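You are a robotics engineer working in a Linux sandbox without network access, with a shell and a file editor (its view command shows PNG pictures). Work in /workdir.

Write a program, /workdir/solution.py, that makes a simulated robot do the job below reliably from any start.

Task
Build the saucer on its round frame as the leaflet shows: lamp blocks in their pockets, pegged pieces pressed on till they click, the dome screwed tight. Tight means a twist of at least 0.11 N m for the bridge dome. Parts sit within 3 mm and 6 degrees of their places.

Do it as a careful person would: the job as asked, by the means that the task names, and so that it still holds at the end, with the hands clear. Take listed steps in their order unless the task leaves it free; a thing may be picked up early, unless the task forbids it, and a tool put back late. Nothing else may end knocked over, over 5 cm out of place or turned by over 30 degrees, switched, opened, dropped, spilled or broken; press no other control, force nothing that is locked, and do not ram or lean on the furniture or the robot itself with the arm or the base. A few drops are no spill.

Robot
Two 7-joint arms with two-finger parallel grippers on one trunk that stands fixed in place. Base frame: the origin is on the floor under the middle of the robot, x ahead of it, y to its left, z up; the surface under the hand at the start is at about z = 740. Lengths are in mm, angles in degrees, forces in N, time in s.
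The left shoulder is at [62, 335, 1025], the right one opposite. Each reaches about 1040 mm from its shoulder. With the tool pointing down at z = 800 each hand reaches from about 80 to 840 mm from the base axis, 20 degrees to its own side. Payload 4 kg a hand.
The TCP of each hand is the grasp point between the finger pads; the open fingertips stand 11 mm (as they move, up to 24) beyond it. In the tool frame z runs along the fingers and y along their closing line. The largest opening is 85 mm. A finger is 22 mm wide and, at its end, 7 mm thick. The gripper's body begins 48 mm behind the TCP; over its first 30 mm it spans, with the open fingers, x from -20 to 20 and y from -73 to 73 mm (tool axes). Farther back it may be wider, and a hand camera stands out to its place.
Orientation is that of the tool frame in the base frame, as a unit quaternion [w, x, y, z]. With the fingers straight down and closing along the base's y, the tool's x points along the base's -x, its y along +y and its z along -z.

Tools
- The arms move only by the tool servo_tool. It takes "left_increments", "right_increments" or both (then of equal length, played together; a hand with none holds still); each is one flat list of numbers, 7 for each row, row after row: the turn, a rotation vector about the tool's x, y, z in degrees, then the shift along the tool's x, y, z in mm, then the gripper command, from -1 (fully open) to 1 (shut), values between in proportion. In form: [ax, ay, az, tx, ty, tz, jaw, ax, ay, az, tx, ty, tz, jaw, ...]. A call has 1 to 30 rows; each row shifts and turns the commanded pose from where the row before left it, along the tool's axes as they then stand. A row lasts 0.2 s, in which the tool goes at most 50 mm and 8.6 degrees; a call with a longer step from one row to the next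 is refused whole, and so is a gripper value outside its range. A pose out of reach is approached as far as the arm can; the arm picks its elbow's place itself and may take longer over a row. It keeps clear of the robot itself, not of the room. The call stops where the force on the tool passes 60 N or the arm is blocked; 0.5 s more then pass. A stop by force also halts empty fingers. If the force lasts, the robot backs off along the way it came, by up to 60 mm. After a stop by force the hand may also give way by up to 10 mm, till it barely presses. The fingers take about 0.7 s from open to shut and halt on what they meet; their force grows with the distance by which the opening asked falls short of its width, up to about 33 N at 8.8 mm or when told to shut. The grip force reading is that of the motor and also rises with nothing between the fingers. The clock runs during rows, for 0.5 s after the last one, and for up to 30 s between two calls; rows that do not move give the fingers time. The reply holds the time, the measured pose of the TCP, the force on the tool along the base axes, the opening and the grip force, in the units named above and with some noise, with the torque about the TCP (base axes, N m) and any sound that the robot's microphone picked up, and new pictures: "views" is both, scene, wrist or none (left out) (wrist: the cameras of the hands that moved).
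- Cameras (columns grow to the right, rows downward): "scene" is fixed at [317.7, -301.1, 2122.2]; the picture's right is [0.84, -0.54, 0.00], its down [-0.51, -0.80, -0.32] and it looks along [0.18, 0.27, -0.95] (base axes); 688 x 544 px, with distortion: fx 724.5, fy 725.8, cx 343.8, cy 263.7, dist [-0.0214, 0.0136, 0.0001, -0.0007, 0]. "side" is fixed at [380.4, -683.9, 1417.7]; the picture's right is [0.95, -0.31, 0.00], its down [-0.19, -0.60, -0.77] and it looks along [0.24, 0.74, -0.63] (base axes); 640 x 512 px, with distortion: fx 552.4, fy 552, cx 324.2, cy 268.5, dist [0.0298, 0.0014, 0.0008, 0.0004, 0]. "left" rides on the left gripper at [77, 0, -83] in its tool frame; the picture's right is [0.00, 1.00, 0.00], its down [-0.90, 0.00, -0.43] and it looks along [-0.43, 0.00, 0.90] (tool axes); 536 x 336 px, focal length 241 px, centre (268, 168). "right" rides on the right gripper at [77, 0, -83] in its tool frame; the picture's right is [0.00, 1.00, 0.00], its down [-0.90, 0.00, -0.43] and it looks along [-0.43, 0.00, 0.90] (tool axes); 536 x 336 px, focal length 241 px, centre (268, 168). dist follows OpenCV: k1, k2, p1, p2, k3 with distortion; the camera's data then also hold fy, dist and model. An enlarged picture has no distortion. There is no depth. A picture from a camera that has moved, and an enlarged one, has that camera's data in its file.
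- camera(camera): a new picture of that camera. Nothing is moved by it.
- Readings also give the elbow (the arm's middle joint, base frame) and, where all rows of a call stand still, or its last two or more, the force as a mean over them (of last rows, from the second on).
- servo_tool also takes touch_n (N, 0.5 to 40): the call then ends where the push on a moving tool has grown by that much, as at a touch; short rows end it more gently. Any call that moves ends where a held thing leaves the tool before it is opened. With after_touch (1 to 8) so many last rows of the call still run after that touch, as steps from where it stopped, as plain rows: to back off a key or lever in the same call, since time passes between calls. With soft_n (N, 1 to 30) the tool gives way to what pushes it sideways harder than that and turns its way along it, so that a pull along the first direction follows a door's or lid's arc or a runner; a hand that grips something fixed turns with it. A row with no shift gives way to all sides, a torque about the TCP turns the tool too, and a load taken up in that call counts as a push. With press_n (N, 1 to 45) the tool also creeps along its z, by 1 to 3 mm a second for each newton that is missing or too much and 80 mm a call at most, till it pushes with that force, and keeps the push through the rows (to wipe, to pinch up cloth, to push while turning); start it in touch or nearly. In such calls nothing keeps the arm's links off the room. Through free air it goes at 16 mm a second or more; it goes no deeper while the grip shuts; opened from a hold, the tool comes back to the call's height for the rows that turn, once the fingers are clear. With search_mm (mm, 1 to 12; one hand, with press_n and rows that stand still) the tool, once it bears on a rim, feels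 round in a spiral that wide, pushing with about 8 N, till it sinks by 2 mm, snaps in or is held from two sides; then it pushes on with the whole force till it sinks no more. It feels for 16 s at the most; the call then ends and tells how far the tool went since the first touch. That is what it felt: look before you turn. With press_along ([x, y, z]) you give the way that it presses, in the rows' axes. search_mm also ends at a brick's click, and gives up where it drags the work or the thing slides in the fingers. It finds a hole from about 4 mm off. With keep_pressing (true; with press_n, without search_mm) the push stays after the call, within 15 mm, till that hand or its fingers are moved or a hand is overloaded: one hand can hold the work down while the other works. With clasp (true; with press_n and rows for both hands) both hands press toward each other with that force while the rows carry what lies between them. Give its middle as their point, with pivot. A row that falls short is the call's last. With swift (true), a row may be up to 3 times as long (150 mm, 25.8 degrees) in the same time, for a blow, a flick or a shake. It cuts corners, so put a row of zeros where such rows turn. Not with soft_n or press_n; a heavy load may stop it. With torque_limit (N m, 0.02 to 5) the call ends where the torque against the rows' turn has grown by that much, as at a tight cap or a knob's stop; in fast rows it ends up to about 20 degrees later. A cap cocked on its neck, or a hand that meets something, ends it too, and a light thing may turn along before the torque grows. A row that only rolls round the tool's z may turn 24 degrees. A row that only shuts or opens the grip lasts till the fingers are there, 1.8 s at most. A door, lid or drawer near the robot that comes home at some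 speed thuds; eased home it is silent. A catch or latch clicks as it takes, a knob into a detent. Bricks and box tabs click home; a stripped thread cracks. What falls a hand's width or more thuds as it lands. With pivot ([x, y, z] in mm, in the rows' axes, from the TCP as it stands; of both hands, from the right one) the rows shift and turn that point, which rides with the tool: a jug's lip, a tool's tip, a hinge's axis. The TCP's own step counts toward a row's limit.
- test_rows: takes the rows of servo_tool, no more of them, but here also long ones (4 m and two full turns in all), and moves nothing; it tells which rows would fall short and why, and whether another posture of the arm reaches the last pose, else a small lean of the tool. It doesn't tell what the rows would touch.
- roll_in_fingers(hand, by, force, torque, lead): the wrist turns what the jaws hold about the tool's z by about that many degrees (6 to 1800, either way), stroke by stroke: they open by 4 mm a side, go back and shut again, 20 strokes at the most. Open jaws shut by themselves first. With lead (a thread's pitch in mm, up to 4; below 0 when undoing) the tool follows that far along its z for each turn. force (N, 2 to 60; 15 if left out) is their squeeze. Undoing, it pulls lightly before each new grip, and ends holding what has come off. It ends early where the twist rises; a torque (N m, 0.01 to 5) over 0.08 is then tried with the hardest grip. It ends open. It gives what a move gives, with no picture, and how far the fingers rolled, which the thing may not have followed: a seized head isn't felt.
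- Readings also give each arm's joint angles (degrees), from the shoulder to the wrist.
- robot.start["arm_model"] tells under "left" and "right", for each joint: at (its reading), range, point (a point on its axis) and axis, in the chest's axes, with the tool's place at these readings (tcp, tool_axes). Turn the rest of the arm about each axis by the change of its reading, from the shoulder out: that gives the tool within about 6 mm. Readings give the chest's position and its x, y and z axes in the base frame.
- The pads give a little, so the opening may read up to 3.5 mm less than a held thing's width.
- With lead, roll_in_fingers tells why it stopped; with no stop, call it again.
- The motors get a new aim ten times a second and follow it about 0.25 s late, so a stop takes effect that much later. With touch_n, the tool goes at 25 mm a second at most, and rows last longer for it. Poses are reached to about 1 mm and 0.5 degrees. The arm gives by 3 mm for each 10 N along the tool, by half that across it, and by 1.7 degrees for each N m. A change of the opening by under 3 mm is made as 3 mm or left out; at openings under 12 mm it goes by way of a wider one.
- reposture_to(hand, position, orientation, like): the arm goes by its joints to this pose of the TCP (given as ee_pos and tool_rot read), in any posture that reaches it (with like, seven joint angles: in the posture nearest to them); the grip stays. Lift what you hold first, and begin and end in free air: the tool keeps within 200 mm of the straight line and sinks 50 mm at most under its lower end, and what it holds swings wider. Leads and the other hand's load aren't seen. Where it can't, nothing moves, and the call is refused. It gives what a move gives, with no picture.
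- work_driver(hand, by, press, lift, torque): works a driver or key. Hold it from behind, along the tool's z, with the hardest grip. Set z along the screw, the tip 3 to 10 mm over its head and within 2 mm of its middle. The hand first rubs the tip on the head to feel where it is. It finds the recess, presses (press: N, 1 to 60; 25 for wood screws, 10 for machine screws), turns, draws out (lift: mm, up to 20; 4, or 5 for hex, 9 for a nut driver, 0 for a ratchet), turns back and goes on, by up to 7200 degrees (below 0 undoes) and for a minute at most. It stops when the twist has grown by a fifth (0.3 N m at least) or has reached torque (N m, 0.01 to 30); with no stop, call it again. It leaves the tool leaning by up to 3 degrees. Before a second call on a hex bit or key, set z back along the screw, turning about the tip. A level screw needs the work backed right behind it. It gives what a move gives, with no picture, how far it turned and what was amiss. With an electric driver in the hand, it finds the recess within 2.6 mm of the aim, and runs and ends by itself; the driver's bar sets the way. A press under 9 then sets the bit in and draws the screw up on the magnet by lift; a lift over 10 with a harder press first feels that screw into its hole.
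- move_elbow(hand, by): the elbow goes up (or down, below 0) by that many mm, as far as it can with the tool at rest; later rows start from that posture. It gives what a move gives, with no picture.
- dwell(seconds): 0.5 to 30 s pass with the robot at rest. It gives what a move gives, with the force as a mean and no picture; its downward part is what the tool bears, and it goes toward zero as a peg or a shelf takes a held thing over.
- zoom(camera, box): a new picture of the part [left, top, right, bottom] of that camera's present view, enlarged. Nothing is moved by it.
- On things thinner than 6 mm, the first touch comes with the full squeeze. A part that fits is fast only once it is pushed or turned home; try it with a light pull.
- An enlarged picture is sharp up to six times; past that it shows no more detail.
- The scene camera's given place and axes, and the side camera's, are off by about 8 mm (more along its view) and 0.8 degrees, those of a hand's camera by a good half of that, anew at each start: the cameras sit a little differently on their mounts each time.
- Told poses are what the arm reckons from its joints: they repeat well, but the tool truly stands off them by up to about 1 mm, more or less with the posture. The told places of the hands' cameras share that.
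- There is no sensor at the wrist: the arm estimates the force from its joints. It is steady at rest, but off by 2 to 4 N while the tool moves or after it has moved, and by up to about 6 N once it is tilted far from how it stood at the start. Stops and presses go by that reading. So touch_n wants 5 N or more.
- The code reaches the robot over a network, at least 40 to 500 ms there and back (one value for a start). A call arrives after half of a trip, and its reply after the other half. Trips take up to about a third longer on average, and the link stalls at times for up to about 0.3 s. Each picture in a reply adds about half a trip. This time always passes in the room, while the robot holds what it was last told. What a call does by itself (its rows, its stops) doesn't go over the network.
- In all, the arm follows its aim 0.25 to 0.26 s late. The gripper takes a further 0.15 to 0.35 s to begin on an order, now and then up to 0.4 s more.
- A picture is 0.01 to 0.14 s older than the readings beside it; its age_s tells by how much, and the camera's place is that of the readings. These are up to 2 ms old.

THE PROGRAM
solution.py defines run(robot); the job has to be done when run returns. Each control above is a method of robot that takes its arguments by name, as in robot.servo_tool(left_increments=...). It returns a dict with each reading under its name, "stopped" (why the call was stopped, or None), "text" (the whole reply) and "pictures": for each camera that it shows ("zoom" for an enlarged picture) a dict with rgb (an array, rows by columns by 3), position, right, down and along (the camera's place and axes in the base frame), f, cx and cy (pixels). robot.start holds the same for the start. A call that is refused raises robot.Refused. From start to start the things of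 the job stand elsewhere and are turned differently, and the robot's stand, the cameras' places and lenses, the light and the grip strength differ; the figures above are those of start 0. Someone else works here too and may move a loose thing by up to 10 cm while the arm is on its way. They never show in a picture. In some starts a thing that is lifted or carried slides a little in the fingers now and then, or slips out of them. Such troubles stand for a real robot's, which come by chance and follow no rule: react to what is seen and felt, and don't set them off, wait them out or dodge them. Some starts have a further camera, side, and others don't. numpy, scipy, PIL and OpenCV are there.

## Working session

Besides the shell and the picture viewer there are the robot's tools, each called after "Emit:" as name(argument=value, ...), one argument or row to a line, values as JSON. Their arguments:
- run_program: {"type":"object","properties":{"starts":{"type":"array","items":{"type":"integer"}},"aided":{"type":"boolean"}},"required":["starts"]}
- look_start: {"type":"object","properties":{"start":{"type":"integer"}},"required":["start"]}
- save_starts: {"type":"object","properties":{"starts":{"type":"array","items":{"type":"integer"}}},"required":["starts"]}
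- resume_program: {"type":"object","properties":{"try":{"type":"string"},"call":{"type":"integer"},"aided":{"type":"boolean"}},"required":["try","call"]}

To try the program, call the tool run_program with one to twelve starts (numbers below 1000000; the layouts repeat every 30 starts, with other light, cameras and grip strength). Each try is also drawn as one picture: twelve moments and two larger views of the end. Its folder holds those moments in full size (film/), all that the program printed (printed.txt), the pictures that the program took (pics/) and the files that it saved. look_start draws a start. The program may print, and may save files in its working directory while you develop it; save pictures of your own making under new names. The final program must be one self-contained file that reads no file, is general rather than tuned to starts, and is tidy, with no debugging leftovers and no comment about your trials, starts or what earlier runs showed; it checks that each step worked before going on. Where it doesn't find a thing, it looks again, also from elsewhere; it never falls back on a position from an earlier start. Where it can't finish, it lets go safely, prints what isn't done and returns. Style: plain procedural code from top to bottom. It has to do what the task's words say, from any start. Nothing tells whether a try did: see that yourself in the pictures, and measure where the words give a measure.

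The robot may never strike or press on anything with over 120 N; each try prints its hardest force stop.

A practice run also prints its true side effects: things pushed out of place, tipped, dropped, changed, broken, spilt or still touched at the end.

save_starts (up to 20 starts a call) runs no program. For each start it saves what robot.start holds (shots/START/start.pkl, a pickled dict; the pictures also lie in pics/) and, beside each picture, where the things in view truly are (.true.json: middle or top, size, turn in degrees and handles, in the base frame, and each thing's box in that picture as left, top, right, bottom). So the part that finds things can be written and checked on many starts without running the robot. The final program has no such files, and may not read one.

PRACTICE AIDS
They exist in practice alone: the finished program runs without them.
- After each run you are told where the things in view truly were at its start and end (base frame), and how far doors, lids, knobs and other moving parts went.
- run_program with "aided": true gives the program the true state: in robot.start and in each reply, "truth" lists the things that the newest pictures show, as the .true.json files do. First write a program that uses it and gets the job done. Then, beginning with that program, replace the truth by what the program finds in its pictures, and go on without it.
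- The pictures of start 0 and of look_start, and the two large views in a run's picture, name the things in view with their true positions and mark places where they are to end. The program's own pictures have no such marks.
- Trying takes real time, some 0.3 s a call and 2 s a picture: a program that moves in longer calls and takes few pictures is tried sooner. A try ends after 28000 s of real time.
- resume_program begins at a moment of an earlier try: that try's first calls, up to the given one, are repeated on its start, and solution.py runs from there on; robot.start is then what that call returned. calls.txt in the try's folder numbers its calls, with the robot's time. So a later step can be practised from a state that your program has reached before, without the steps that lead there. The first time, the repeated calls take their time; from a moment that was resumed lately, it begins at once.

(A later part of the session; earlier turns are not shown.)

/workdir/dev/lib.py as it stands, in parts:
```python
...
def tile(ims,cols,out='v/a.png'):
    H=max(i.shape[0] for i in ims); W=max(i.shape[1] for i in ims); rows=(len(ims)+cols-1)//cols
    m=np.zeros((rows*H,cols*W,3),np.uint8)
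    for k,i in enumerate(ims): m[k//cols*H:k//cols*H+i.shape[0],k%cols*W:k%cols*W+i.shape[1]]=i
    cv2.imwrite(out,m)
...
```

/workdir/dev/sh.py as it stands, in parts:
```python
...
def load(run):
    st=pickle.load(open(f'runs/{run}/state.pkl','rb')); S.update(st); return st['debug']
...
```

```bash
cd /workdir && cat src/60_fit.py src/65_search.py; cat dev/lib.py dev/sum.sh
```

```text
# ---------------------------------------------------------------- fitting a solid's edges to pictures

def span_in_box(starts, rays, low, high):
    """The shares of their lengths at which rays enter and leave a box."""
    rays = np.where(np.abs(rays) < 1e-9, 1e-9, rays)
    a, b = (low - starts) / rays, (high - starts) / rays
    return np.maximum(np.minimum(a, b).max(-1), 0), np.minimum(np.maximum(a, b).min(-1), 1)


def behind(solid, pose, points, eye):
    """Which points a solid hides from the eye."""
    starts = apply(inv(pose), points)
    rays = apply(inv(pose), eye) - starts
    enter, leave = span_in_box(starts, rays, solid["low"], solid["high"])
    hidden = leave > enter
    shares = enter[hidden, None] + (leave - enter)[hidden, None] * np.linspace(0, 1, 28) ** 1.5
    hidden[hidden] = contains(solid, starts[hidden, None] + shares[..., None] * rays[hidden, None]).any(1)
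    return hidden


def in_sight(solid, pose, view, points, normals, others=()):
    """Which surface points lie in the picture, hidden neither by solids nor by the fingers."""
    eye = camera_pose(view)[:3, 3]
    pixels = project(view, points)
    seen = ((pixels > 4) & (pixels < np.array(view["rgb"].shape[1::-1]) - 5)).all(1)
    starts = apply(inv(view["tool"]), points[seen])[:, None]
    boxes = gripper_boxes(view["gap"])[:8] + [[-1.2, -0.5, 0], [1.2, 0.5, 1.2]]
    enter, leave = span_in_box(starts, apply(inv(view["tool"]), eye) - starts, boxes[:, 0], boxes[:, 1])
    seen[seen] = (leave < enter).all(1)
    lifted = points + 0.7 * normals + 0.5 * units(eye - points)
    for other in [(solid, pose), *others]:
        seen[seen] = ~behind(*other, lifted[seen], eye)
    return seen


def facing_edges(solid, pose, towards):
    """The creases and outlines that face an eye: points, directions, outward normals and how clear they are."""
    edges = solid["edges"] @ pose[:3, :3].T
    points, directions, normals = edges[:, 0] + pose[:3, 3], edges[:, 1], edges[:, 2:]
    front = (normals * (towards - points)[:, None]).sum(2) > 0
    crease = (normals[:, 0] * normals[:, 1]).sum(1) < 0.85
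    shown = (front[:, 0] != front[:, 1]) | (front[:, 0] & crease)
    normals = normals[shown] * front[shown, :, None]
    lit = normals[:, :, 2].max(1)
    clear = np.interp(lit, [0.2, 0.8], [0.3, 1.0])
    return points[shown], directions[shown], units(normals.sum(1)), clear


def evenly(keep, stretches, most):
    """The numbers of some of the kept edges, evenly spread over their length."""
    lengths = np.linalg.norm(stretches, axis=1) * keep
    return np.nonzero(np.diff(np.floor(np.cumsum(lengths) / max(lengths.sum() / most, 1.0)), prepend=0))[0]


def visible_edges(solid, pose, view, others=(), most=700):
    points, directions, normals, clear = facing_edges(solid, pose, camera_pose(view)[:3, 3])
    keep = evenly(in_sight(solid, pose, view, points, normals, others), directions, most)
    return apply(inv(pose), points[keep]), units(directions[keep]) @ pose[:3, :3], clear[keep]


def smoothed(view, level):
    """The picture, made smaller by so many halvings."""
    if level not in view.setdefault("levels", {}):
        view["levels"][level] = cv2.pyrDown(smoothed(view, level - 1)) if level else cv2.GaussianBlur(
            view["rgb"].astype(np.float32), (0, 0), 0.7)
    return view["levels"][level]


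def find_edges(view, pixels, normals, reach):
    """Looks along each normal for the nearest clear edge.  Gives its offset in pixels and its strength."""
    level = int(np.clip(np.log2(reach / 4.5), 0, 3))
    scale = 2 ** level
    offsets = np.arange(-np.ceil(2 * reach / scale) - 2, np.ceil(2 * reach / scale) + 3) / 2
    line = pixels[:, None] / scale + offsets[:, None] * normals[:, None]
    beside = 1.3 * normals[:, None, ::-1] * [1, -1]
    colours = sum(cv2.remap(smoothed(view, level), (line + side * beside).astype(np.float32), None,
                            cv2.INTER_CUBIC, borderMode=cv2.BORDER_REPLICATE) for side in (-1, 0, 1)) / 3
    slope = np.linalg.norm(colours[:, 2:] - colours[:, :-2], axis=2)
    before, here, after, offsets = slope[:, :-2], slope[:, 1:-1], slope[:, 2:], offsets[2:-2] * scale
    strength = np.where((here >= before) & (here > after), here / (here + 15), 0)
    best = np.arange(len(pixels)), np.argmax(strength * np.exp(-0.5 * (offsets / reach) ** 2), 1)
    fine = 0.25 * scale * (before[best] - after[best]) / np.minimum(before[best] - 2 * here[best] + after[best], -1e-6)
    return offsets[best[1]] + np.clip(fine, -scale / 4, scale / 4), strength[best]


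def edge_rows(solid, pose, view, edges, reach):
    """For each edge point: how a motion of the solid shifts it, its miss (both in mm) and its strength."""
    camera = camera_pose(view)
    points = apply(pose, edges[0])
    pixels = project(view, points)
    normals = units((project(view, points + 0.1 * edges[1] @ pose[:3, :3].T) - pixels)[:, ::-1] * [1, -1])
    local = apply(inv(camera), points)
    size = np.maximum(local[:, 2], 20) / view["f"]
    pull = np.c_[normals, -(normals * local[:, :2]).sum(1) / np.maximum(local[:, 2], 20)] @ camera[:3, :3].T
    offsets, strength = find_edges(view, pixels, normals, np.clip(reach / size.mean(), 1.6, 50))
    levers = np.radians(np.cross(points - apply(pose, solid["centre"]), pull))
    return np.c_[pull, levers], offsets * size, strength, size.mean()


def nudged(solid, pose, step):
    return shift(step[:3]) @ about(apply(pose, solid["centre"]), step[3:]) @ pose


def fit(solid, pose, views, reaches=(5, 3, 2, 1, 0.5), doubt=(10, 10, 10, 15, 15, 15), others=(), axes=np.eye(4)):
    """Moves a solid till its edges lie on those of the pictures.

    The search for edges narrows through the reaches.  The doubt tells how far the given pose may be off,
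    along and about the given axes.  Gives the pose, the share of the edges that were met, and the information matrix.
    """
    weigh = np.kron(np.eye(2), axes[:3, :3]) / doubt
    prior, start = weigh @ weigh.T, pose
    met, information = 0.0, prior
    for reach in reaches:
        seen = [(view, visible_edges(solid, pose, view, others)) for view in views]
        seen = [(view, edges) for view, edges in seen if len(edges[0]) > 8]
        if not seen:
            return pose, 0.0, prior
        clear = np.concatenate([edges[2] for _, edges in seen])
        for _ in range(2):
            rows = [edge_rows(solid, pose, view, edges, reach) for view, edges in seen]
            J, miss, strength = (np.concatenate([row[i] for row in rows]) for i in range(3))
            pixel = np.concatenate([np.full(len(row[1]), row[3]) for row in rows])
            spread = np.maximum(reach / 3, 0.5 * pixel + 0.05)
            gone = np.r_[apply(pose, solid["centre"]) - apply(start, solid["centre"]), rotvec(pose @ inv(start))]
            step = np.zeros(6)
            for softness in (2, 1.5, 1, 1):
                close = 1 / (1 + ((miss - J @ step) / (softness * spread)) ** 2)
                weights = 0.15 * clear * strength ** 2 * (close / spread) ** 2
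                information = J.T @ (weights[:, None] * J) + prior
                step = np.linalg.solve(information, J.T @ (weights * miss) - prior @ gone)
            pose = nudged(solid, pose, step)
        hits = np.minimum(1.6 * strength, 1) * np.exp(-((miss - J @ step) / (pixel + 0.25)) ** 2)
        met = hits @ clear / clear.sum()
    return pose, met, information


# ---------------------------------------------------------------- finding a solid in pictures

def tints(rgb):
    rgb = np.log(rgb.astype(np.float32) + 4)
    return np.stack([rgb[..., 0] - rgb[..., 1], rgb[..., 2] - rgb[..., 1], np.log(np.exp(rgb).mean(-1))], -1)


def colour_cast(views):
    """How far a camera's tints are off, judged by the mat."""
    pixels = np.concatenate([tints(view["rgb"][::4, ::4]).reshape(-1, 3) for view in views])[:, :2]
    return np.median(pixels[pixels[:, 0] < -0.22], 0) - TINTS["mat"][:2]


def true_tints(view, rgb):
    """Tints without the camera's cast, and brightness against that of the mat."""
    if "cast" not in view:
        pixels = tints(view["rgb"][::4, ::4]).reshape(-1, 3) - [*S["cast"][view["hand"]], 0]
        shades = np.where(pixels[:, 0] < -0.22, 0, np.where(pixels[:, 1] < -0.25, 0.33, 0.5))
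        mat = pixels[:, 0] < -0.22
        lit = mat if mat.mean() > 0.1 else pixels[:, 2] > np.median(pixels[:, 2]) - 0.5
        view["cast"] = np.array([*S["cast"][view["hand"]], np.median((pixels[:, 2] - shades)[lit])], np.float32)
    return tints(rgb) - view["cast"]


def likeness(values, colour):
    """How well tints agree with a colour, from 0 to 1."""
    a, b, spread_a, spread_b, dark, bright = TINTS[colour]
    off = np.maximum(dark - values[..., 2], 0) + np.maximum(values[..., 2] - bright, 0)
    return np.exp(-np.hypot((values[..., 0] - a) / spread_a, (values[..., 1] - b) / spread_b) ** 3 - (off / 0.2) ** 2)


def ground(view, pixels, z):
    """Where the rays of pixels meet a level plane."""
    camera = camera_pose(view)
    pixels = np.asarray(pixels, float)
    rays = np.concatenate([(pixels - view["centre"]) / view["f"], 1 + 0 * pixels[..., :1]], -1) @ camera[:3, :3].T
    return camera[:3, 3] + rays * (camera[2, 3] - z) / np.maximum(-rays[..., 2:], 0.5)


def level_view(view, grid, cell):
    """The true tints that a picture shows on a grid of points, its colours there, and where it shows them."""
    pixels = project(view, grid).astype(np.float32)
    size = np.linalg.norm(camera_pose(view)[2, 3] - grid[0, 0, 2]) / view["f"]
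    level = int(np.clip(np.log2(cell / size), 0, 3))
    rgb = cv2.remap(smoothed(view, level), pixels / 2 ** level, None, cv2.INTER_LINEAR, borderMode=cv2.BORDER_REPLICATE)
    return true_tints(view, rgb), rgb, ((pixels > 1) & (pixels < np.array(view["rgb"].shape[1::-1]) - 2)).all(-1)


def level_grid(low, high, cell, z):
    x, y = np.meshgrid(np.arange(low[0], high[0], cell), np.arange(low[1], high[1], cell), indexing="ij")
    return np.stack([x, y, z + 0 * x], -1)


def plan(view, cell):
    """A picture redrawn as from straight above, with a blurred map of the directions of its edges."""
    if cell not in view.setdefault("plans", {}):
        corners = ground(view, [[0, 0], [WIDTH, 0], [0, HEIGHT], [WIDTH, HEIGHT]], S["table"] + 20)
        grid = level_grid(corners.min(0), corners.max(0), cell, S["table"] + 20)
        values, rgb, shown = level_view(view, grid, cell)
        gx, gy = (cv2.Sobel(rgb, -1, *order) / 8 for order in ((0, 1), (1, 0)))
        xx, yy, xy = (gx * gx).sum(2), (gy * gy).sum(2), (gx * gy).sum(2)
        field = np.stack([yy - xx, -2 * xy], -1) * (shown / (xx + yy + 15 ** 2))[..., None]
        view["plans"][cell] = {"grid": grid, "tints": values, "shown": shown, "colours": {},
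                               "field": 1.5 * cv2.GaussianBlur(field.astype(np.float32), (0, 0), 1.0)}
    return view["plans"][cell]


def colour_map(flat, colour):
    if colour not in flat["colours"]:
        flat["colours"][colour] = (likeness(flat["tints"], colour) * flat["shown"]).astype(np.float32)
    return flat["colours"][colour]


def upper_spots(solid, pose, sees):
    """The spots of a solid that face up and are seen, by their colours."""
    points, normals = apply(pose, solid["spots"][:, 0]), solid["spots"][:, 1] @ pose[:3, :3].T
    keep = normals[:, 2] > 0.6
    keep[keep] = sees(points[keep], normals[keep])
    groups = {COLOURS[c]: points[keep & (solid["colours"] == c)] for c in np.unique(solid["colours"][keep])}
    return {colour: group[::len(group) // 40 + 1] for colour, group in groups.items() if len(group) > 2}


def template(solid, lie):
    """What a solid that lies a certain way shows from straight above."""
    pose = lie @ shift(-solid["centre"])

    def sees(points, normals):
        return ~behind(solid, pose, points + 0.7 * normals + 0.5 * UP, 1e4 * UP)

    points, stretches, normals, clear = facing_edges(solid, pose, 1e4 * UP)
    keep = evenly((clear > 0.6) & sees(points, normals), stretches, 30 + 2 * solid["size"])
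    return {"pose": pose, "edges": points[keep], "angles": np.degrees(np.arctan2(*stretches[keep, 1::-1].T)),
            "spots": upper_spots(solid, pose, sees), "top": points[keep, 2].mean(),
            "foot": apply(pose, solid["points"])[:, 2].min()}


def lies(name):
    """The ways that a thing may lie, as turns from upright."""
    if name == "lamp":
        return [turn([0, pitch, 0]) @ turn([roll, 0, 0])
                for roll, pitch in ((0, 0), (45, 0), (90, 0), (0, 38), (90, 38), (0, 90))]
    if name == "wedge":
        sides = [turn([side * roll, 0, 0]) @ yaw(-side * 11.5) for side in (1, -1) for roll in (45, 90, 125, 155)]
        return [np.eye(4), turn([180, 0, 0])] + sides
    pitches = {"beacon": [45, 90], "board": [28, -28], "dome": [18, 33], "tower": [16]}.get(name, [])
    return [np.eye(4)] + [turn([0, pitch, 0]) for pitch in pitches]


def guesses(name, view, allowed):
    """Rough poses of a thing in one picture, each with a score.  allowed tells where its middle may be."""
    solid = S["solids"][name]
    cell = 1.0 if solid["size"] < 25 else 2.0 if solid["size"] < 100 else 2.5
    flat, eye, found = plan(view, cell), camera_pose(view)[:3, 3], []
    if "templates" not in solid:
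        solid["templates"] = [template(solid, lie) for lie in lies(name)]
    for shape in solid["templates"]:
        scale = (eye[2] - S["table"] - 20) / (eye[2] - S["table"] - 8 - shape["top"] + shape["foot"]) / cell
        likely = flat["shown"].copy()
        for colour, spots in shape["spots"].items():
            width = 2 * int(scale * np.hypot(*spots[:, :2].T).max()) + 3
            wanted = 0.25 * scale ** 2 * CELL ** 2 * min(solid["areas"][colour], 0.5 * (width / scale / CELL) ** 2)
            if name != "frame" or colour == "grey":
                likely &= cv2.boxFilter(colour_map(flat, colour), -1, (width, width), normalize=False) > wanted
        cells = np.argwhere(likely)[allowed(flat["grid"][likely])]
        stride = int(np.sqrt(len(cells) / 1500)) + 1
        cells = cells[(cells % stride == 0).all(1)]
        if not len(cells):
            continue
        rim = int(scale * solid["size"]) + 2
        rows = flat["shown"].shape[1] + 2 * rim
        starts = (cells + rim) @ [rows, 1]
        field = np.pad(flat["field"][..., 0] + 1j * flat["field"][..., 1], rim).ravel()
        maps = {colour: np.pad(colour_map(flat, colour), rim).ravel() for colour in shape["spots"]}
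        angles = np.arange(0, 360, min(12, 200 * cell / solid["size"]))
        angles = angles[:1] if name in ROUND and tilt(shape["pose"]) < 1 else angles
        scores = np.zeros((len(angles), len(cells)))
        for i, angle in enumerate(angles):
            def places(points):
                return starts[:, None] + np.round(scale * apply(yaw(angle), points)[:, :2]).astype(int) @ [rows, 1]

            wave = np.exp(-2j * np.radians(shape["angles"] + angle)).astype(np.complex64)
            scores[i] = (field[places(shape["edges"])] @ wave).real / len(wave)
            scores[i] += np.mean([maps[colour][places(spots)].mean(1) for colour, spots in shape["spots"].items()], 0)
        for _ in range(8 if name == "lamp" else 2):
            i, k = np.unravel_index(np.argmax(scores), scores.shape)
            pose = stood(solid, yaw(angles[i]) @ shape["pose"], shape["top"], eye, flat["grid"][tuple(cells[k])])
            found.append((scores[i, k], pose))
            near = np.hypot(*(cells - cells[k]).T) * cell < 0.6 * solid["size"]
            scores[np.ix_(np.abs(wrap(angles - np.array(angles[i]))) < (999 if name == "lamp" else 40), near)] = 0
    return found


def support(points):
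    """The height of the mat or the table under points."""
    return S["table"] + MAT * on_mat(points)


def over_frame(points):
    """How high the frame, as far as it is built, stands over the mat under points."""
    solid = S["solids"]["frame"]
    return np.maximum(solid["top"][cells_of(solid, apply(inv(S["frame"]), points))], 0) if "frame" in S else 0.0


def stood(solid, pose, top, eye, through):
    """Stands a centred solid on what is under it so that its top, seen from the eye, shows at a given point."""
    position = through
    for _ in range(2):
        points = apply(shift(*position[:2], 0) @ pose, solid["points"][::5])
        low = points[:, 2] < points[:, 2].min() + 3
        raised = 0 if solid is S["solids"]["frame"] else np.percentile(over_frame(points[low]), 80)
        z = support(points[low]).mean() + raised - points[:, 2].min()
        position = eye + (through - eye) * (z + top - eye[2]) / (through[2] - eye[2]) - top * UP
    return shift(position) @ pose


def colours_met(solid, pose, views, others=()):
    """How well the pictures show a solid's colours where they belong, from 0 to 1."""
    shares = {}
    for view in views:
        spots = upper_spots(solid, pose, lambda points, normals: in_sight(solid, pose, view, points, normals, others))
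        for colour, points in spots.items():
            u, v = np.round(project(view, points)).astype(int).T
            shares.setdefault(colour, []).extend(likeness(true_tints(view, smoothed(view, 0)[v, u]), colour))
    return np.mean([np.mean(share) for share in shares.values()]) if shares else 0.0


def showing(views, solid, pose, most=3):
    """The pictures that show a solid's middle, those from steepest above first."""
    middle = apply(pose, solid["centre"])
    views = [view for view in views if (np.abs(project(view, middle) - [WIDTH / 2, HEIGHT / 2]) < [WIDTH / 2, HEIGHT / 2]).all()]
    return sorted(views, key=lambda view: unit(middle - camera_pose(view)[:3, 3])[2])[:most]


def lights_showing(pose, view):
    """How squarely a lamp block's top faces a camera, and how much yellower it is where the lights belong."""
    spots = np.array([[x, y, 12.2] for y in (0, -3.2, 3.2) for x in (-7, 0, 7)])
    points = apply(pose, spots)
    if not in_sight(S["solids"]["lamp"], pose, view, points, np.tile(pose[:3, 2], (9, 1))).all():
        return 0.0, 0.0
    blue = tints(cv2.remap(smoothed(view, 0), project(view, points[None]).astype(np.float32), None, cv2.INTER_LINEAR))[0, :, 1]
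    return unit(camera_pose(view)[:3, 3] - points[1]) @ pose[:3, 2], np.median(blue[3:]) - blue[:3].mean()


def right_way_up(pose, views):
    """A lamp block's outline fits two ways.  Its top shows the lights in some picture, its bottom in none."""
    poses = pose, pose @ about([0, 0, 6], [180, 0, 0])
    sights = [(*lights_showing(poses[face], view), face) for face in (0, 1) for view in views]
    _, yellower, face = max(sights, key=lambda sight: sight[1] * min(sight[0], 0.4))
    return poses[face if yellower > 0.1 else 1 - max(sights)[2]]


def levelled(solid, pose):
    """A pose set exactly level, where the thing lies nearly so on flat ground."""
    axis = max((sign * pose[:3, i] for i in range(3) for sign in (1, -1)), key=lambda axis: axis[2])
    points = apply(pose, solid["points"])
    if angle_between(axis, UP) > 5 or np.ptp(support(points) + over_frame(points)) > 0:
        return pose
    return about(apply(pose, solid["centre"]), unit(np.cross(axis, UP)) * angle_between(axis, UP)) @ pose


def refined(name, pose, views, reaches=(6, 4, 3, 2, 1)):
    """How well the pictures agree with a rough pose once it is fitted to them, and that pose."""
    solid = S["solids"][name]
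    views = showing(views, solid, pose)
    others = [(S["solids"]["frame"], S["frame"])] if name != "frame" and on_frame(apply(pose, solid["centre"]), 30) else []
    scale = np.clip(solid["size"] / 30, 0.6, 1)
    pose, met, _ = fit(solid, pose, views, [scale * reach for reach in reaches], (5, 5, 4, 12, 12, 12), others)
    if name == "lamp" and views:
        pose, met, _ = fit(solid, right_way_up(pose, views), views, [0.5], others=others)
    return (2 * met + colours_met(solid, pose, views, others)) / 3, pose


def search(name, views, allowed, tries=6):
    """The poses at which the pictures may show a thing, the best first, each with its agreement."""
    rough = sorted((guess for view in views for guess in guesses(name, view, allowed)), key=lambda guess: -guess[0])
    found = [refined(name, pose, views) for score, pose in rough[:tries] if score > 0.5]
    found = [(score, pose) for score, pose in found if allowed(apply(pose, [S["solids"][name]["centre"]]))[0]]
    return sorted(found, key=lambda entry: -entry[0])
import pickle,sys,glob,time,json,os
os.chdir('/workdir')
exec(compile(''.join(open(f).read() for f in sorted(glob.glob('src/*.py'))),'solution_dev','exec'))
np.set_printoptions(precision=2,suppress=True,linewidth=160)
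S['mount']={h:MOUNT for h in HANDS}
S['table']=740.0
def old_view(f,hand='right',gap=85):
    p=pickle.load(open(f,'rb'))
    p=p[0] if isinstance(p,(tuple,list)) else p
    told=shift(p['position']); told[:3,:3]=Rotation.from_matrix(np.stack([p['right'],p['down'],p['along']],1)).as_matrix()
    return dict(hand=hand,tool=told@inv(MOUNT),gap=gap,f=p['f'],rgb=p['rgb'],centre=np.array([p['cx'],p['cy']])-.5)
def draw(view,things,scale=1,others=(),crop=None):
    im=cv2.resize(view['rgb'][:,:,::-1],None,fx=scale,fy=scale,interpolation=cv2.INTER_CUBIC).copy()
    al=[]
    for solid,pose in things:
        e=visible_edges(solid,pose,view,others,most=5000)
        for (u,v),c in zip(project(view,apply(pose,e[0])),e[2]):
            al.append((u*scale,v*scale))
            cv2.circle(im,(int(((u+.5)*scale-.5)*16),int(((v+.5)*scale-.5)*16)),12,(255,0,255) if c>.6 else (255,255,0),-1,cv2.LINE_AA,4)
    if crop and al:
        c=((np.min(al,0)+np.max(al,0))/2).astype(int); im=cv2.getRectSubPix(im,crop,(float(c[0]),float(c[1])))
    return im
def tile(ims,cols,out='v/a.png'):
    H=max(i.shape[0] for i in ims); W=max(i.shape[1] for i in ims); rows=(len(ims)+cols-1)//cols
    m=np.zeros((rows*H,cols*W,3),np.uint8)
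    for k,i in enumerate(ims): m[k//cols*H:k//cols*H+i.shape[0],k%cols*W:k%cols*W+i.shape[1]]=i
    cv2.imwrite(out,m)
def show(T): return '%s yaw %.1f tilt %.1f'%(np.round(T[:3,3],2),heading(T[:3,0]),angle_between(T[:3,2],UP))
SURV=(18,20,22,23,26,4,5,21,28,29,15,11)
def truth(s): return json.load(open(f'shots/{s%30}/pics/000_scene.true.json'))['things']
def tname(n):
    w=n.split()
    return w[0]+' panel' if 'panel' in n else w[0]+' hull' if 'hull' in n else 'lamp' if 'lamp' in n else 'tower' if 'tower' in n else n
def tpose(t):
    n=tname(t['name']); a=90+PANELS[n.split()[0]] if 'panel' in n else 90+HULLS[n.split()[0]] if 'hull' in n else 0
    p=apply(yaw(a),S['solids'][n]['points']); c=(p.min(0)+p.max(0))/2
    return shift(t['centre'])@yaw(t['yaw'])@shift(-c)@yaw(a)
def best_views(V,p,k=3,margin=30):
    out=[]
    for v in V:
        uv=project(v,p)
        if (uv>margin).all() and (uv<np.array([536,336])-margin).all(): out.append((np.hypot(*(camera_pose(v)[:2,3]-p[:2])),v))
    return [v for d,v in sorted(out,key=lambda x:x[0])[:k]]
exec(open('dev/hooks.py').read())
def keep(*a): pass
S.update({"failed grips":[]},done=[],loose=[],leaflet=np.zeros((0,3)),busy=set())
def records(run):
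    out=[]
    with open(f'runs/{run}/debug.pkl','rb') as f:
        while True:
            try: out.append(pickle.load(f))
            except EOFError: return out
def arms(s):
    read_arms(pickle.load(open(f'shots/{s%30}/start.pkl','rb')))
#!/bin/bash
# summary of runs: troubles, detours and the last line
for r in /workdir/runs/$1*; do echo "== $(basename $r) $(grep -E '^[0-9]+ .* t ' $r/printed.txt | tail -1)"; grep -nE '^[a-zA-Z]|!!|detour|Traceback' $r/printed.txt | grep -v 'rose to the torque' | cut -c1-${2:-170} | head -${3:-30}; done
```

```bash
cd /workdir && ls runs/019_start18 runs/019_start18/film; dev/sum.sh 019_start18 220 40; grep -n "stopped\|upper\|elbow" runs/019_start18/calls.txt | head -20; head -5 runs/019_start18/calls.txt | cut -c1-300; python3 -c "
import json
for s in (18,29,24):
    d=json.load(open(f'shots/{s}/pics/000_scene.true.json'))
    print(s,[ (t['name'],t.get('centre'),t.get('size')) for t in d['things'] if not any(k in t['name'] for k in ('panel','hull','lamp','tower','dome','beacon','wedge','board'))], [k for k in d if k!='things'])
"
```

```text
runs/019_start18:
calls.txt
cp00.pkl
cp01.pkl
cp02.pkl
cp03.pkl
cp04.pkl
cp05.pkl
cp06.pkl
cp07.pkl
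debug.pkl
film
film.png
pics
printed.txt
solution.py
state.pkl

runs/019_start18/film:
00_0s.png
01_39s.png
02_87s.png
03_118s.png
04_194s.png
05_299s.png
06_442s.png
07_611s.png
08_893s.png
09_1049s.png
10_1235s.png
11_1373s.png
== 019_start18 7 yellow panel t 1151.0 cpu 269
37:lamp: no way to grip it was found
48:lamp: it can't be made out in the fingers
57:lamp: it can't be made out in the fingers
66:lamp: it can't be made out in the fingers
70:lamp: no way to grip it was found
97:    !! stopped servo_tool stopped in row 11 (left hand): the arm was blocked; the commanded pose is now the measured one
98:lamp: the arm was stopped on its way
134:lamp: no way to grip it was found
137:lamp: no way to grip it was found
306:    !! stopped servo_tool stopped in row 10 (left hand): the arm was blocked (upper arm on something outside); the commanded pose is now the measured one
307:yellow panel: the arm was stopped on its way
311:    !! stopped servo_tool stopped in row 4 (left hand): the arm was blocked (upper arm on something outside); the commanded pose is now the measured one
312:yellow panel: the arm was stopped on its way
313:    !! stopped servo_tool stopped in row 8 (left hand): the arm was blocked (upper arm on something outside); the commanded pose is now the measured one
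314:yellow panel: the arm was stopped on its way
315:    !! stopped servo_tool stopped in row 8 (left hand): the arm was blocked (upper arm on something outside); the commanded pose is now the measured one
316:yellow panel: the arm was stopped on its way
317:    !! stopped servo_tool stopped in row 7 (left hand): the arm was blocked (upper arm on something outside); the commanded pose is now the measured one
318:yellow panel: the arm was stopped on its way
319:    !! stopped servo_tool stopped in row 7 (left hand): the arm was blocked (upper arm on something outside); the commanded pose is now the measured one
320:yellow panel: the arm was stopped on its way
321:    !! stopped servo_tool stopped in row 7 (left hand): the arm was blocked (upper arm on something outside); the commanded pose is now the measured one
322:yellow panel: the arm was stopped on its way
323:    !! stopped servo_tool stopped in row 6 (left hand): the arm was blocked (upper arm on something outside); the commanded pose is now the measured one
324:yellow panel: the arm was stopped on its way
325:    !! stopped servo_tool stopped in row 6 (left hand): the arm was blocked (upper arm on something outside); the commanded pose is now the measured one
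326:yellow panel: the arm was stopped on its way
327:    !! stopped servo_tool stopped in row 5 (left hand): the arm was blocked (upper arm on something outside); the commanded pose is now the measured one
328:yellow panel: the arm was stopped on its way
329:    !! stopped servo_tool stopped in row 5 (left hand): the arm was blocked (upper arm on something outside); the commanded pose is now the measured one
330:yellow panel: the arm was stopped on its way
331:    !! stopped servo_tool stopped in row 6 (left hand): the arm was blocked (upper arm on something outside); the commanded pose is now the measured one
332:yellow panel: the arm was stopped on its way
333:    !! stopped servo_tool stopped in row 5 (left hand): the arm was blocked (upper arm on something outside); the commanded pose is now the measured one
334:yellow panel: the arm was stopped on its way
335:    !! stopped servo_tool stopped in row 5 (left hand): the arm was blocked (upper arm on something outside); the commanded pose is now the measured one
336:yellow panel: the arm was stopped on its way
337:    !! stopped servo_tool stopped in row 3 (left hand): the arm was blocked (upper arm on something outside); the commanded pose is now the measured one
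338:the arm was stopped on its way
339:Not done: yellow panel, blue panel, red panel, black panel, orange panel, green panel, teal hull, white hull, purple hull, wedge, tower, dome, beacon
351:351 904.1 s move_elbow
394:394 989.2 s move_elbow
1 7.0 s servo_tool
2 13.8 s servo_tool
3 15.0 s servo_tool
4 15.2 s zoom
5 15.6 s zoom
18 [] ['time_s']
29 [] ['time_s']
24 [] ['time_s']
```

View /workdir/shots/18/pics/000_scene.png

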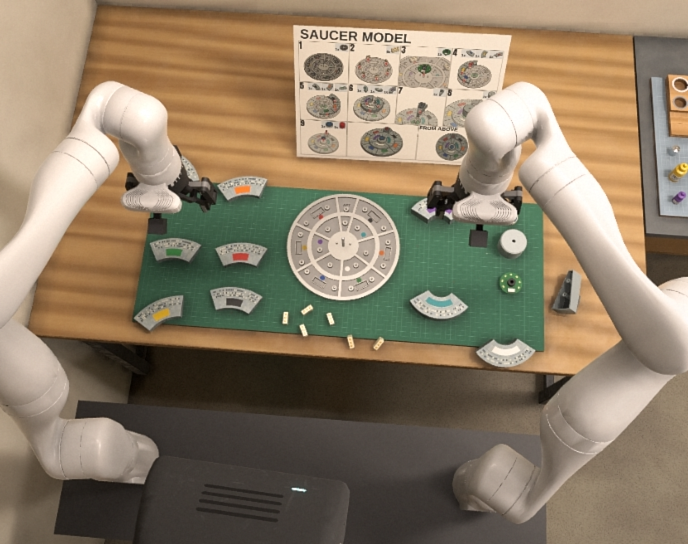

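```bash
cd /workdir && sed -n 28,140p runs/019_start18/printed.txt | cut -c1-200; sed -n 296,312p runs/019_start18/printed.txt | cut -c1-200; sed -n 339,400p runs/019_start18/printed.txt | cut -c1-300; ls runs/019_start18/pics | tail -3; cat runs/019_start18/pics/$(ls runs/019_start18/pics | grep json | tail -1)
```

```text
    found lamp 0.73 [331.99, 26.51, 755.48] 0.54
    inspect lamp right 0.85 [0.85, 0.72, 0.56, 0.53, 0.52, 0.51, 0.45, 0.38] [318.76, -125.57, 751.25] 37.67
    mat 0.78 [0.24, -0.0, -0.01]
    found lamp 0.64 [318.76, -125.57, 751.25] 37.65
    inspect lamp right 0.8 [0.8, 0.74, 0.59, 0.52, 0.52, 0.5, 0.47, 0.39] [436.74, -82.07, 754.36] 95.08
    found lamp 0.78 [436.72, -82.08, 754.3] 95.07
0 lamp t 198.3 cpu 32
    inspect lamp right 0.79 [0.79, 0.77, 0.61, 0.53, 0.51, 0.48, 0.43, 0.37] [435.65, -83.71, 753.64] 99.65
    sits 156.87 -5.25 115.75
lamp: no way to grip it was found
    inspect lamp right 0.91 [0.91, 0.91, 0.62, 0.61, 0.59, 0.57, 0.49, 0.47] [355.06, 65.48, 755.81] 0.38
    sits 155.04 -3.15 5.92
    pregrasp left 0 25 0.11 0.96 [-0.7, 0.46, 0.17]
    down None [-1.09, 1.19, 0.42] [-1.7, -0.3, -0.2]
    gap 8.7 9 [-1.4, -0.4, -0.2]
    held 8.7 0.62 [0.08, 0.02, -0.0] [-0.01, -0.33, 0.03]
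    held 8.7 0.45 [0.03, 0.03, -0.01] [0.01, -0.07, 0.04]
    frame 0.86 [-0.64, 0.23, 0.61] -0.21
    align 1.11 20.68 0.11
    held 8.7 0.4 [-0.01, 0.02, 0.01] [-0.0, 0.06, 0.0]
lamp: it can't be made out in the fingers
    lowered None [-0.49, 0.27, -0.02] [0.8, -0.9, 0.8] 0.4 0.0
    inspect lamp left 0.86 [0.86, 0.86, 0.66, 0.65, 0.58, 0.55, 0.49, 0.45] [359.89, -25.41, 757.18] 0.49
    sits 169.49 -2.3 16.65
    pregrasp left 0 25 0.11 0.96 [0.08, 0.32, 0.03]
    down None [-0.38, 1.37, 0.19] [0.1, -0.6, 1.5]
    gap 8.7 9 [0.0, -0.4, 1.5]
    held 8.7 0.59 [-0.15, 0.04, -0.05] [0.04, -0.08, -0.02]
    held 8.7 0.39 [0.01, 0.05, 0.02] [0.02, 0.05, -0.01]
lamp: it can't be made out in the fingers
    lowered None [0.38, -0.05, 0.25] [-1.1, -0.6, 3.2] 0.09 0.0
    inspect lamp left 0.84 [0.84, 0.84, 0.66, 0.55, 0.49, 0.48, 0.47, 0.45] [375.48, 24.3, 757.09] 5.26
    sits 137.14 -2.39 55.46
    pregrasp left 0 25 5.26 0.94 [-0.02, 0.13, -0.06]
    down None [-0.96, 1.24, -0.13] [-1.9, -0.7, 0.9]
    gap 9.1 9 [-1.9, -0.7, 1.1]
    held 9.1 0.63 [0.27, -0.05, 0.12] [-0.07, -0.01, 0.05]
    held 9.1 0.4 [0.12, 0.13, 0.06] [-0.02, 0.08, 0.09]
lamp: it can't be made out in the fingers
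    lowered None [0.25, 0.5, -0.03] [0.5, -1.2, 1.5] 5.32 5.25
    inspect lamp right 0.71 [0.71, 0.66, 0.59, 0.53, 0.51, 0.51, 0.46, 0.39] [436.39, -84.91, 753.69] 99.05
    sits 157.57 -5.72 115.42
lamp: no way to grip it was found
    frame 0.73 [519.49, -39.03, 749.39] -0.13
    found yellow panel 0.9 [350.54, 322.94, 757.78] 2.96
    found blue panel 0.91 [675.53, 331.32, 753.94] 6.82
    found red panel 0.76 [486.18, 173.1, 756.99] 2.33
    found orange panel 0.8 [637.41, 187.36, 756.69] 1.06
    found green panel 0.87 [486.05, 313.42, 758.91] 1.92
    found teal hull 0.94 [400.37, -241.46, 765.65] 0.79
    found purple hull 0.94 [612.77, -235.61, 764.63] 0.25
    found black panel 0.96 [387.84, 173.92, 760.0] 2.2
    found white hull 0.93 [315.09, -378.89, 757.2] 16.11
    found tower 0.85 [544.14, -389.11, 769.01] 0.12
    found board 0.89 [462.44, -389.01, 759.19] 0.7
    found dome 0.72 [608.74, -387.89, 756.13] 3.12
    found beacon 0.87 [677.05, -323.1, 746.02] 2.02
    inspect lamp right 0.88 [0.88, 0.87, 0.61, 0.57, 0.52, 0.44, 0.43, 0.42] [359.32, -25.29, 755.76] 0.66
    found lamp 0.79 [359.32, -25.28, 755.76] 0.0
    inspect lamp right 0.85 [0.85, 0.85, 0.61, 0.6, 0.58, 0.54, 0.49, 0.47] [355.24, 66.11, 755.58] 1.05
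    found lamp 0.78 [355.24, 66.12, 755.57] 0.0
    inspect lamp right 0.87 [0.87, 0.87, 0.65, 0.57, 0.52, 0.5, 0.45, 0.42] [332.63, 26.68, 756.21] 1.15
    mat 0.82 [-0.09, 0.0, -0.01]
    found lamp 0.73 [332.64, 26.68, 756.21] 1.2
    inspect lamp right 0.86 [0.86, 0.86, 0.57, 0.51, 0.49, 0.48, 0.48, 0.44] [375.6, 25.51, 755.66] 4.51
    found lamp 0.72 [375.6, 25.51, 755.66] 0.0
    inspect lamp right 0.81 [0.81, 0.68, 0.55, 0.54, 0.53, 0.5, 0.45, 0.37] [318.97, -125.4, 751.46] 35.93
    mat 0.76 [0.17, -0.0, -0.01]
    found lamp 0.65 [318.98, -125.37, 751.47] 35.99
    !! stopped servo_tool stopped in row 11 (left hand): the arm was blocked; the commanded pose is now the measured one
lamp: the arm was stopped on its way
    frame 0.72 [519.28, -39.05, 749.75] -0.18
    found yellow panel 0.9 [350.69, 322.64, 757.79] 3.24
    found blue panel 0.89 [675.4, 331.28, 753.8] 6.3
    found red panel 0.77 [485.94, 173.68, 757.0] 1.73
    found orange panel 0.81 [637.2, 187.52, 756.28] 1.34
    found green panel 0.87 [485.79, 313.14, 758.65] 2.0
    found teal hull 0.94 [400.23, -241.45, 765.66] 0.35
    found purple hull 0.94 [612.45, -235.39, 764.86] 0.21
    found black panel 0.97 [387.86, 173.74, 760.03] 1.99
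    found white hull 0.94 [315.24, -378.45, 757.92] 16.33
    found tower 0.85 [544.11, -388.93, 768.88] 0.16
    found board 0.89 [462.39, -388.77, 759.22] 0.76
    found dome 0.72 [608.46, -387.61, 756.13] 3.62
    found beacon 0.88 [676.94, -322.88, 746.04] 1.98
    reposture_to left
    inspect wedge left 0.37 [0.37, 0.35, 0.26, 0.25, 0.24, 0.24, 0.21] [272.48, 74.46, 768.94] 76.6
    inspect lamp left 0.88 [0.88, 0.88, 0.59, 0.58, 0.58, 0.5, 0.47, 0.45] [358.94, -24.88, 756.16] 0.25
    found lamp 0.78 [358.93, -24.89, 756.17] 0.0
    inspect lamp left 0.85 [0.85, 0.85, 0.63, 0.58, 0.56, 0.53, 0.52, 0.51] [354.44, 66.3, 756.48] 1.26
    found lamp 0.78 [354.44, 66.3, 756.48] 0.0
    inspect lamp left 0.9 [0.9, 0.9, 0.59, 0.58, 0.53, 0.51, 0.49, 0.46] [375.49, 25.57, 756.78] 0.11
    found lamp 0.74 [375.49, 25.57, 756.78] 0.0
    inspect lamp left 0.9 [0.9, 0.9, 0.58, 0.56, 0.52, 0.51, 0.5, 0.46] [331.97, 26.75, 756.7] 0.14
    mat 0.66 [-0.49, 0.0, 0.05]
    found lamp 0.72 [331.98, 26.75, 756.7] 0.14
    inspect lamp right 0.73 [0.73, 0.58, 0.55, 0.54, 0.53, 0.49, 0.47, 0.41] [318.75, -125.25, 749.68] 29.07
    mat 0.76 [0.35, -0.0, 0.01]
    found lamp 0.63 [318.75, -125.24, 749.74] 29.15
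    inspect wedge right 0.54 [0.54, 0.52, 0.51, 0.5, 0.49, 0.49, 0.47] [586.53, -68.69, 778.34] 3.95
    inspect wedge right 0.57 [0.57, 0.54, 0.52, 0.51, 0.51, 0.49, 0.49, 0.48] [596.27, -36.85, 774.05] 2.55
    inspect wedge right 0.51 [0.51, 0.51, 0.51, 0.49, 0.48, 0.47] [499.94, -117.26, 776.89] 158.33
    inspect lamp right 0.74 [0.74, 0.58, 0.52, 0.52, 0.5, 0.49, 0.48, 0.38] [435.21, -82.62, 754.3] 99.8
    found lamp 0.77 [435.17, -82.64, 754.36] 100.27
    inspect lamp right 0.75 [0.73, 0.64, 0.63, 0.59, 0.53, 0.5, 0.45, 0.38] [435.08, -82.65, 753.39] 98.64
    sits 156.39 -5.36 114.73
lamp: no way to grip it was found
    inspect lamp right 0.74 [0.74, 0.62, 0.56, 0.54, 0.51, 0.51, 0.46, 0.39] [435.79, -83.8, 754.3] 98.7
    sits 157.09 -4.42 115.06
lamp: no way to grip it was found
    frame 0.75 [519.52, -39.05, 749.65] -0.11
    found yellow panel 0.89 [350.66, 322.54, 757.72] 3.45
    found blue panel 0.89 [675.29, 331.11, 754.39] 6.74
    touch True [-0.24, -0.15, 26.59] [0.5, 0.8, -1.8] [] 1138.8
    press ['the right tool went since the first touch: [0.2, -0.1, -6.9]', 'heard: snap'] [0.4, 1.6, 0.3] 16.0 1145.1
    end [0.26, -0.15, -1.81]
    frame 0.82 [-0.0, -0.06, -0.33] -0.15
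    placed 0.83
    sits 0.12 0.06 0.58
7 yellow panel t 1151.0 cpu 269
    inspect yellow panel left 0.87 [0.87, 0.87, 0.42, 0.4] [350.1, 321.85, 757.63] 0.37
    mat 0.73 [-0.62, 1.03, 0.05]
    sits 313.03 -6.04 65.94
    !! stopped servo_tool stopped in row 10 (left hand): the arm was blocked (upper arm on something outside); the commanded pose is now the measured one
yellow panel: the arm was stopped on its way
    inspect yellow panel left 0.84 [0.84, 0.84, 0.43, 0.4] [350.17, 321.91, 757.05] 0.64
    mat 0.74 [0.19, 0.05, 0.02]
    sits 313.04 -6.59 65.96
    !! stopped servo_tool stopped in row 4 (left hand): the arm was blocked (upper arm on something outside); the commanded pose is now the measured one
yellow panel: the arm was stopped on its way
Not done: yellow panel, blue panel, red panel, black panel, orange panel, green panel, teal hull, white hull, purple hull, wedge, tower, dome, beacon
655_zoom.png
656_zoom.json
656_zoom.png
{"position": [399.3, 231.3, 1140.8], "right": [-0.0008, -1.0, 0.0001], "down": [-0.9025, 0.0008, 0.4308], "along": [-0.4308, 0.0003, -0.9025], "f": 444.4, "cx": 41.2, "cy": 291.7, "age_s": 0.018}
```

View /workdir/runs/019_start18/film/11_1373s.png

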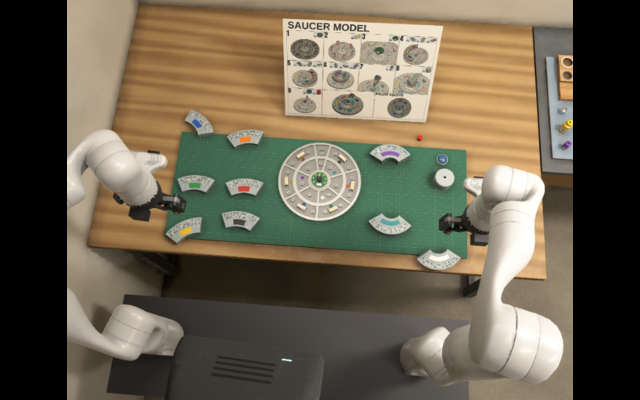

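```bash
cd /workdir/dev && cat > t1.py <<'E'
exec(open('/workdir/dev/lib.py').read())
ims=[]
for s in range(30):
    im=cv2.imread(f'shots/{s}/pics/000_scene.png'); j=json.load(open(f'shots/{s}/pics/000_scene.json'))
    R=np.array([j['right'],j['down'],j['along']]); p=np.array(j['position'])
    # top view on plane z=740, y from 900 to -900, x from 1400 to -100
    y,x=np.meshgrid(np.linspace(900,-900,300),np.linspace(1300,0,216))
    P=np.stack([x,y,0*x+740],-1); d=(P-p)@R.T
    f=j.get('fx',j.get('f')); u=j['cx']+f*d[...,0]/d[...,2]; v=j['cy']+f*d[...,1]/d[...,2]
    o=cv2.remap(im,u.astype(np.float32),v.astype(np.float32),cv2.INTER_AREA)
    for yy in (600,-600): c=int((900-yy)/6); o[::3,c]=(0,0,255)
    cv2.putText(o,str(s),(3,15),0,.5,(255,255,255),2)
    ims.append(o)
tile(ims,5)
E
python3 t1.py
```

```text
(no output)
```

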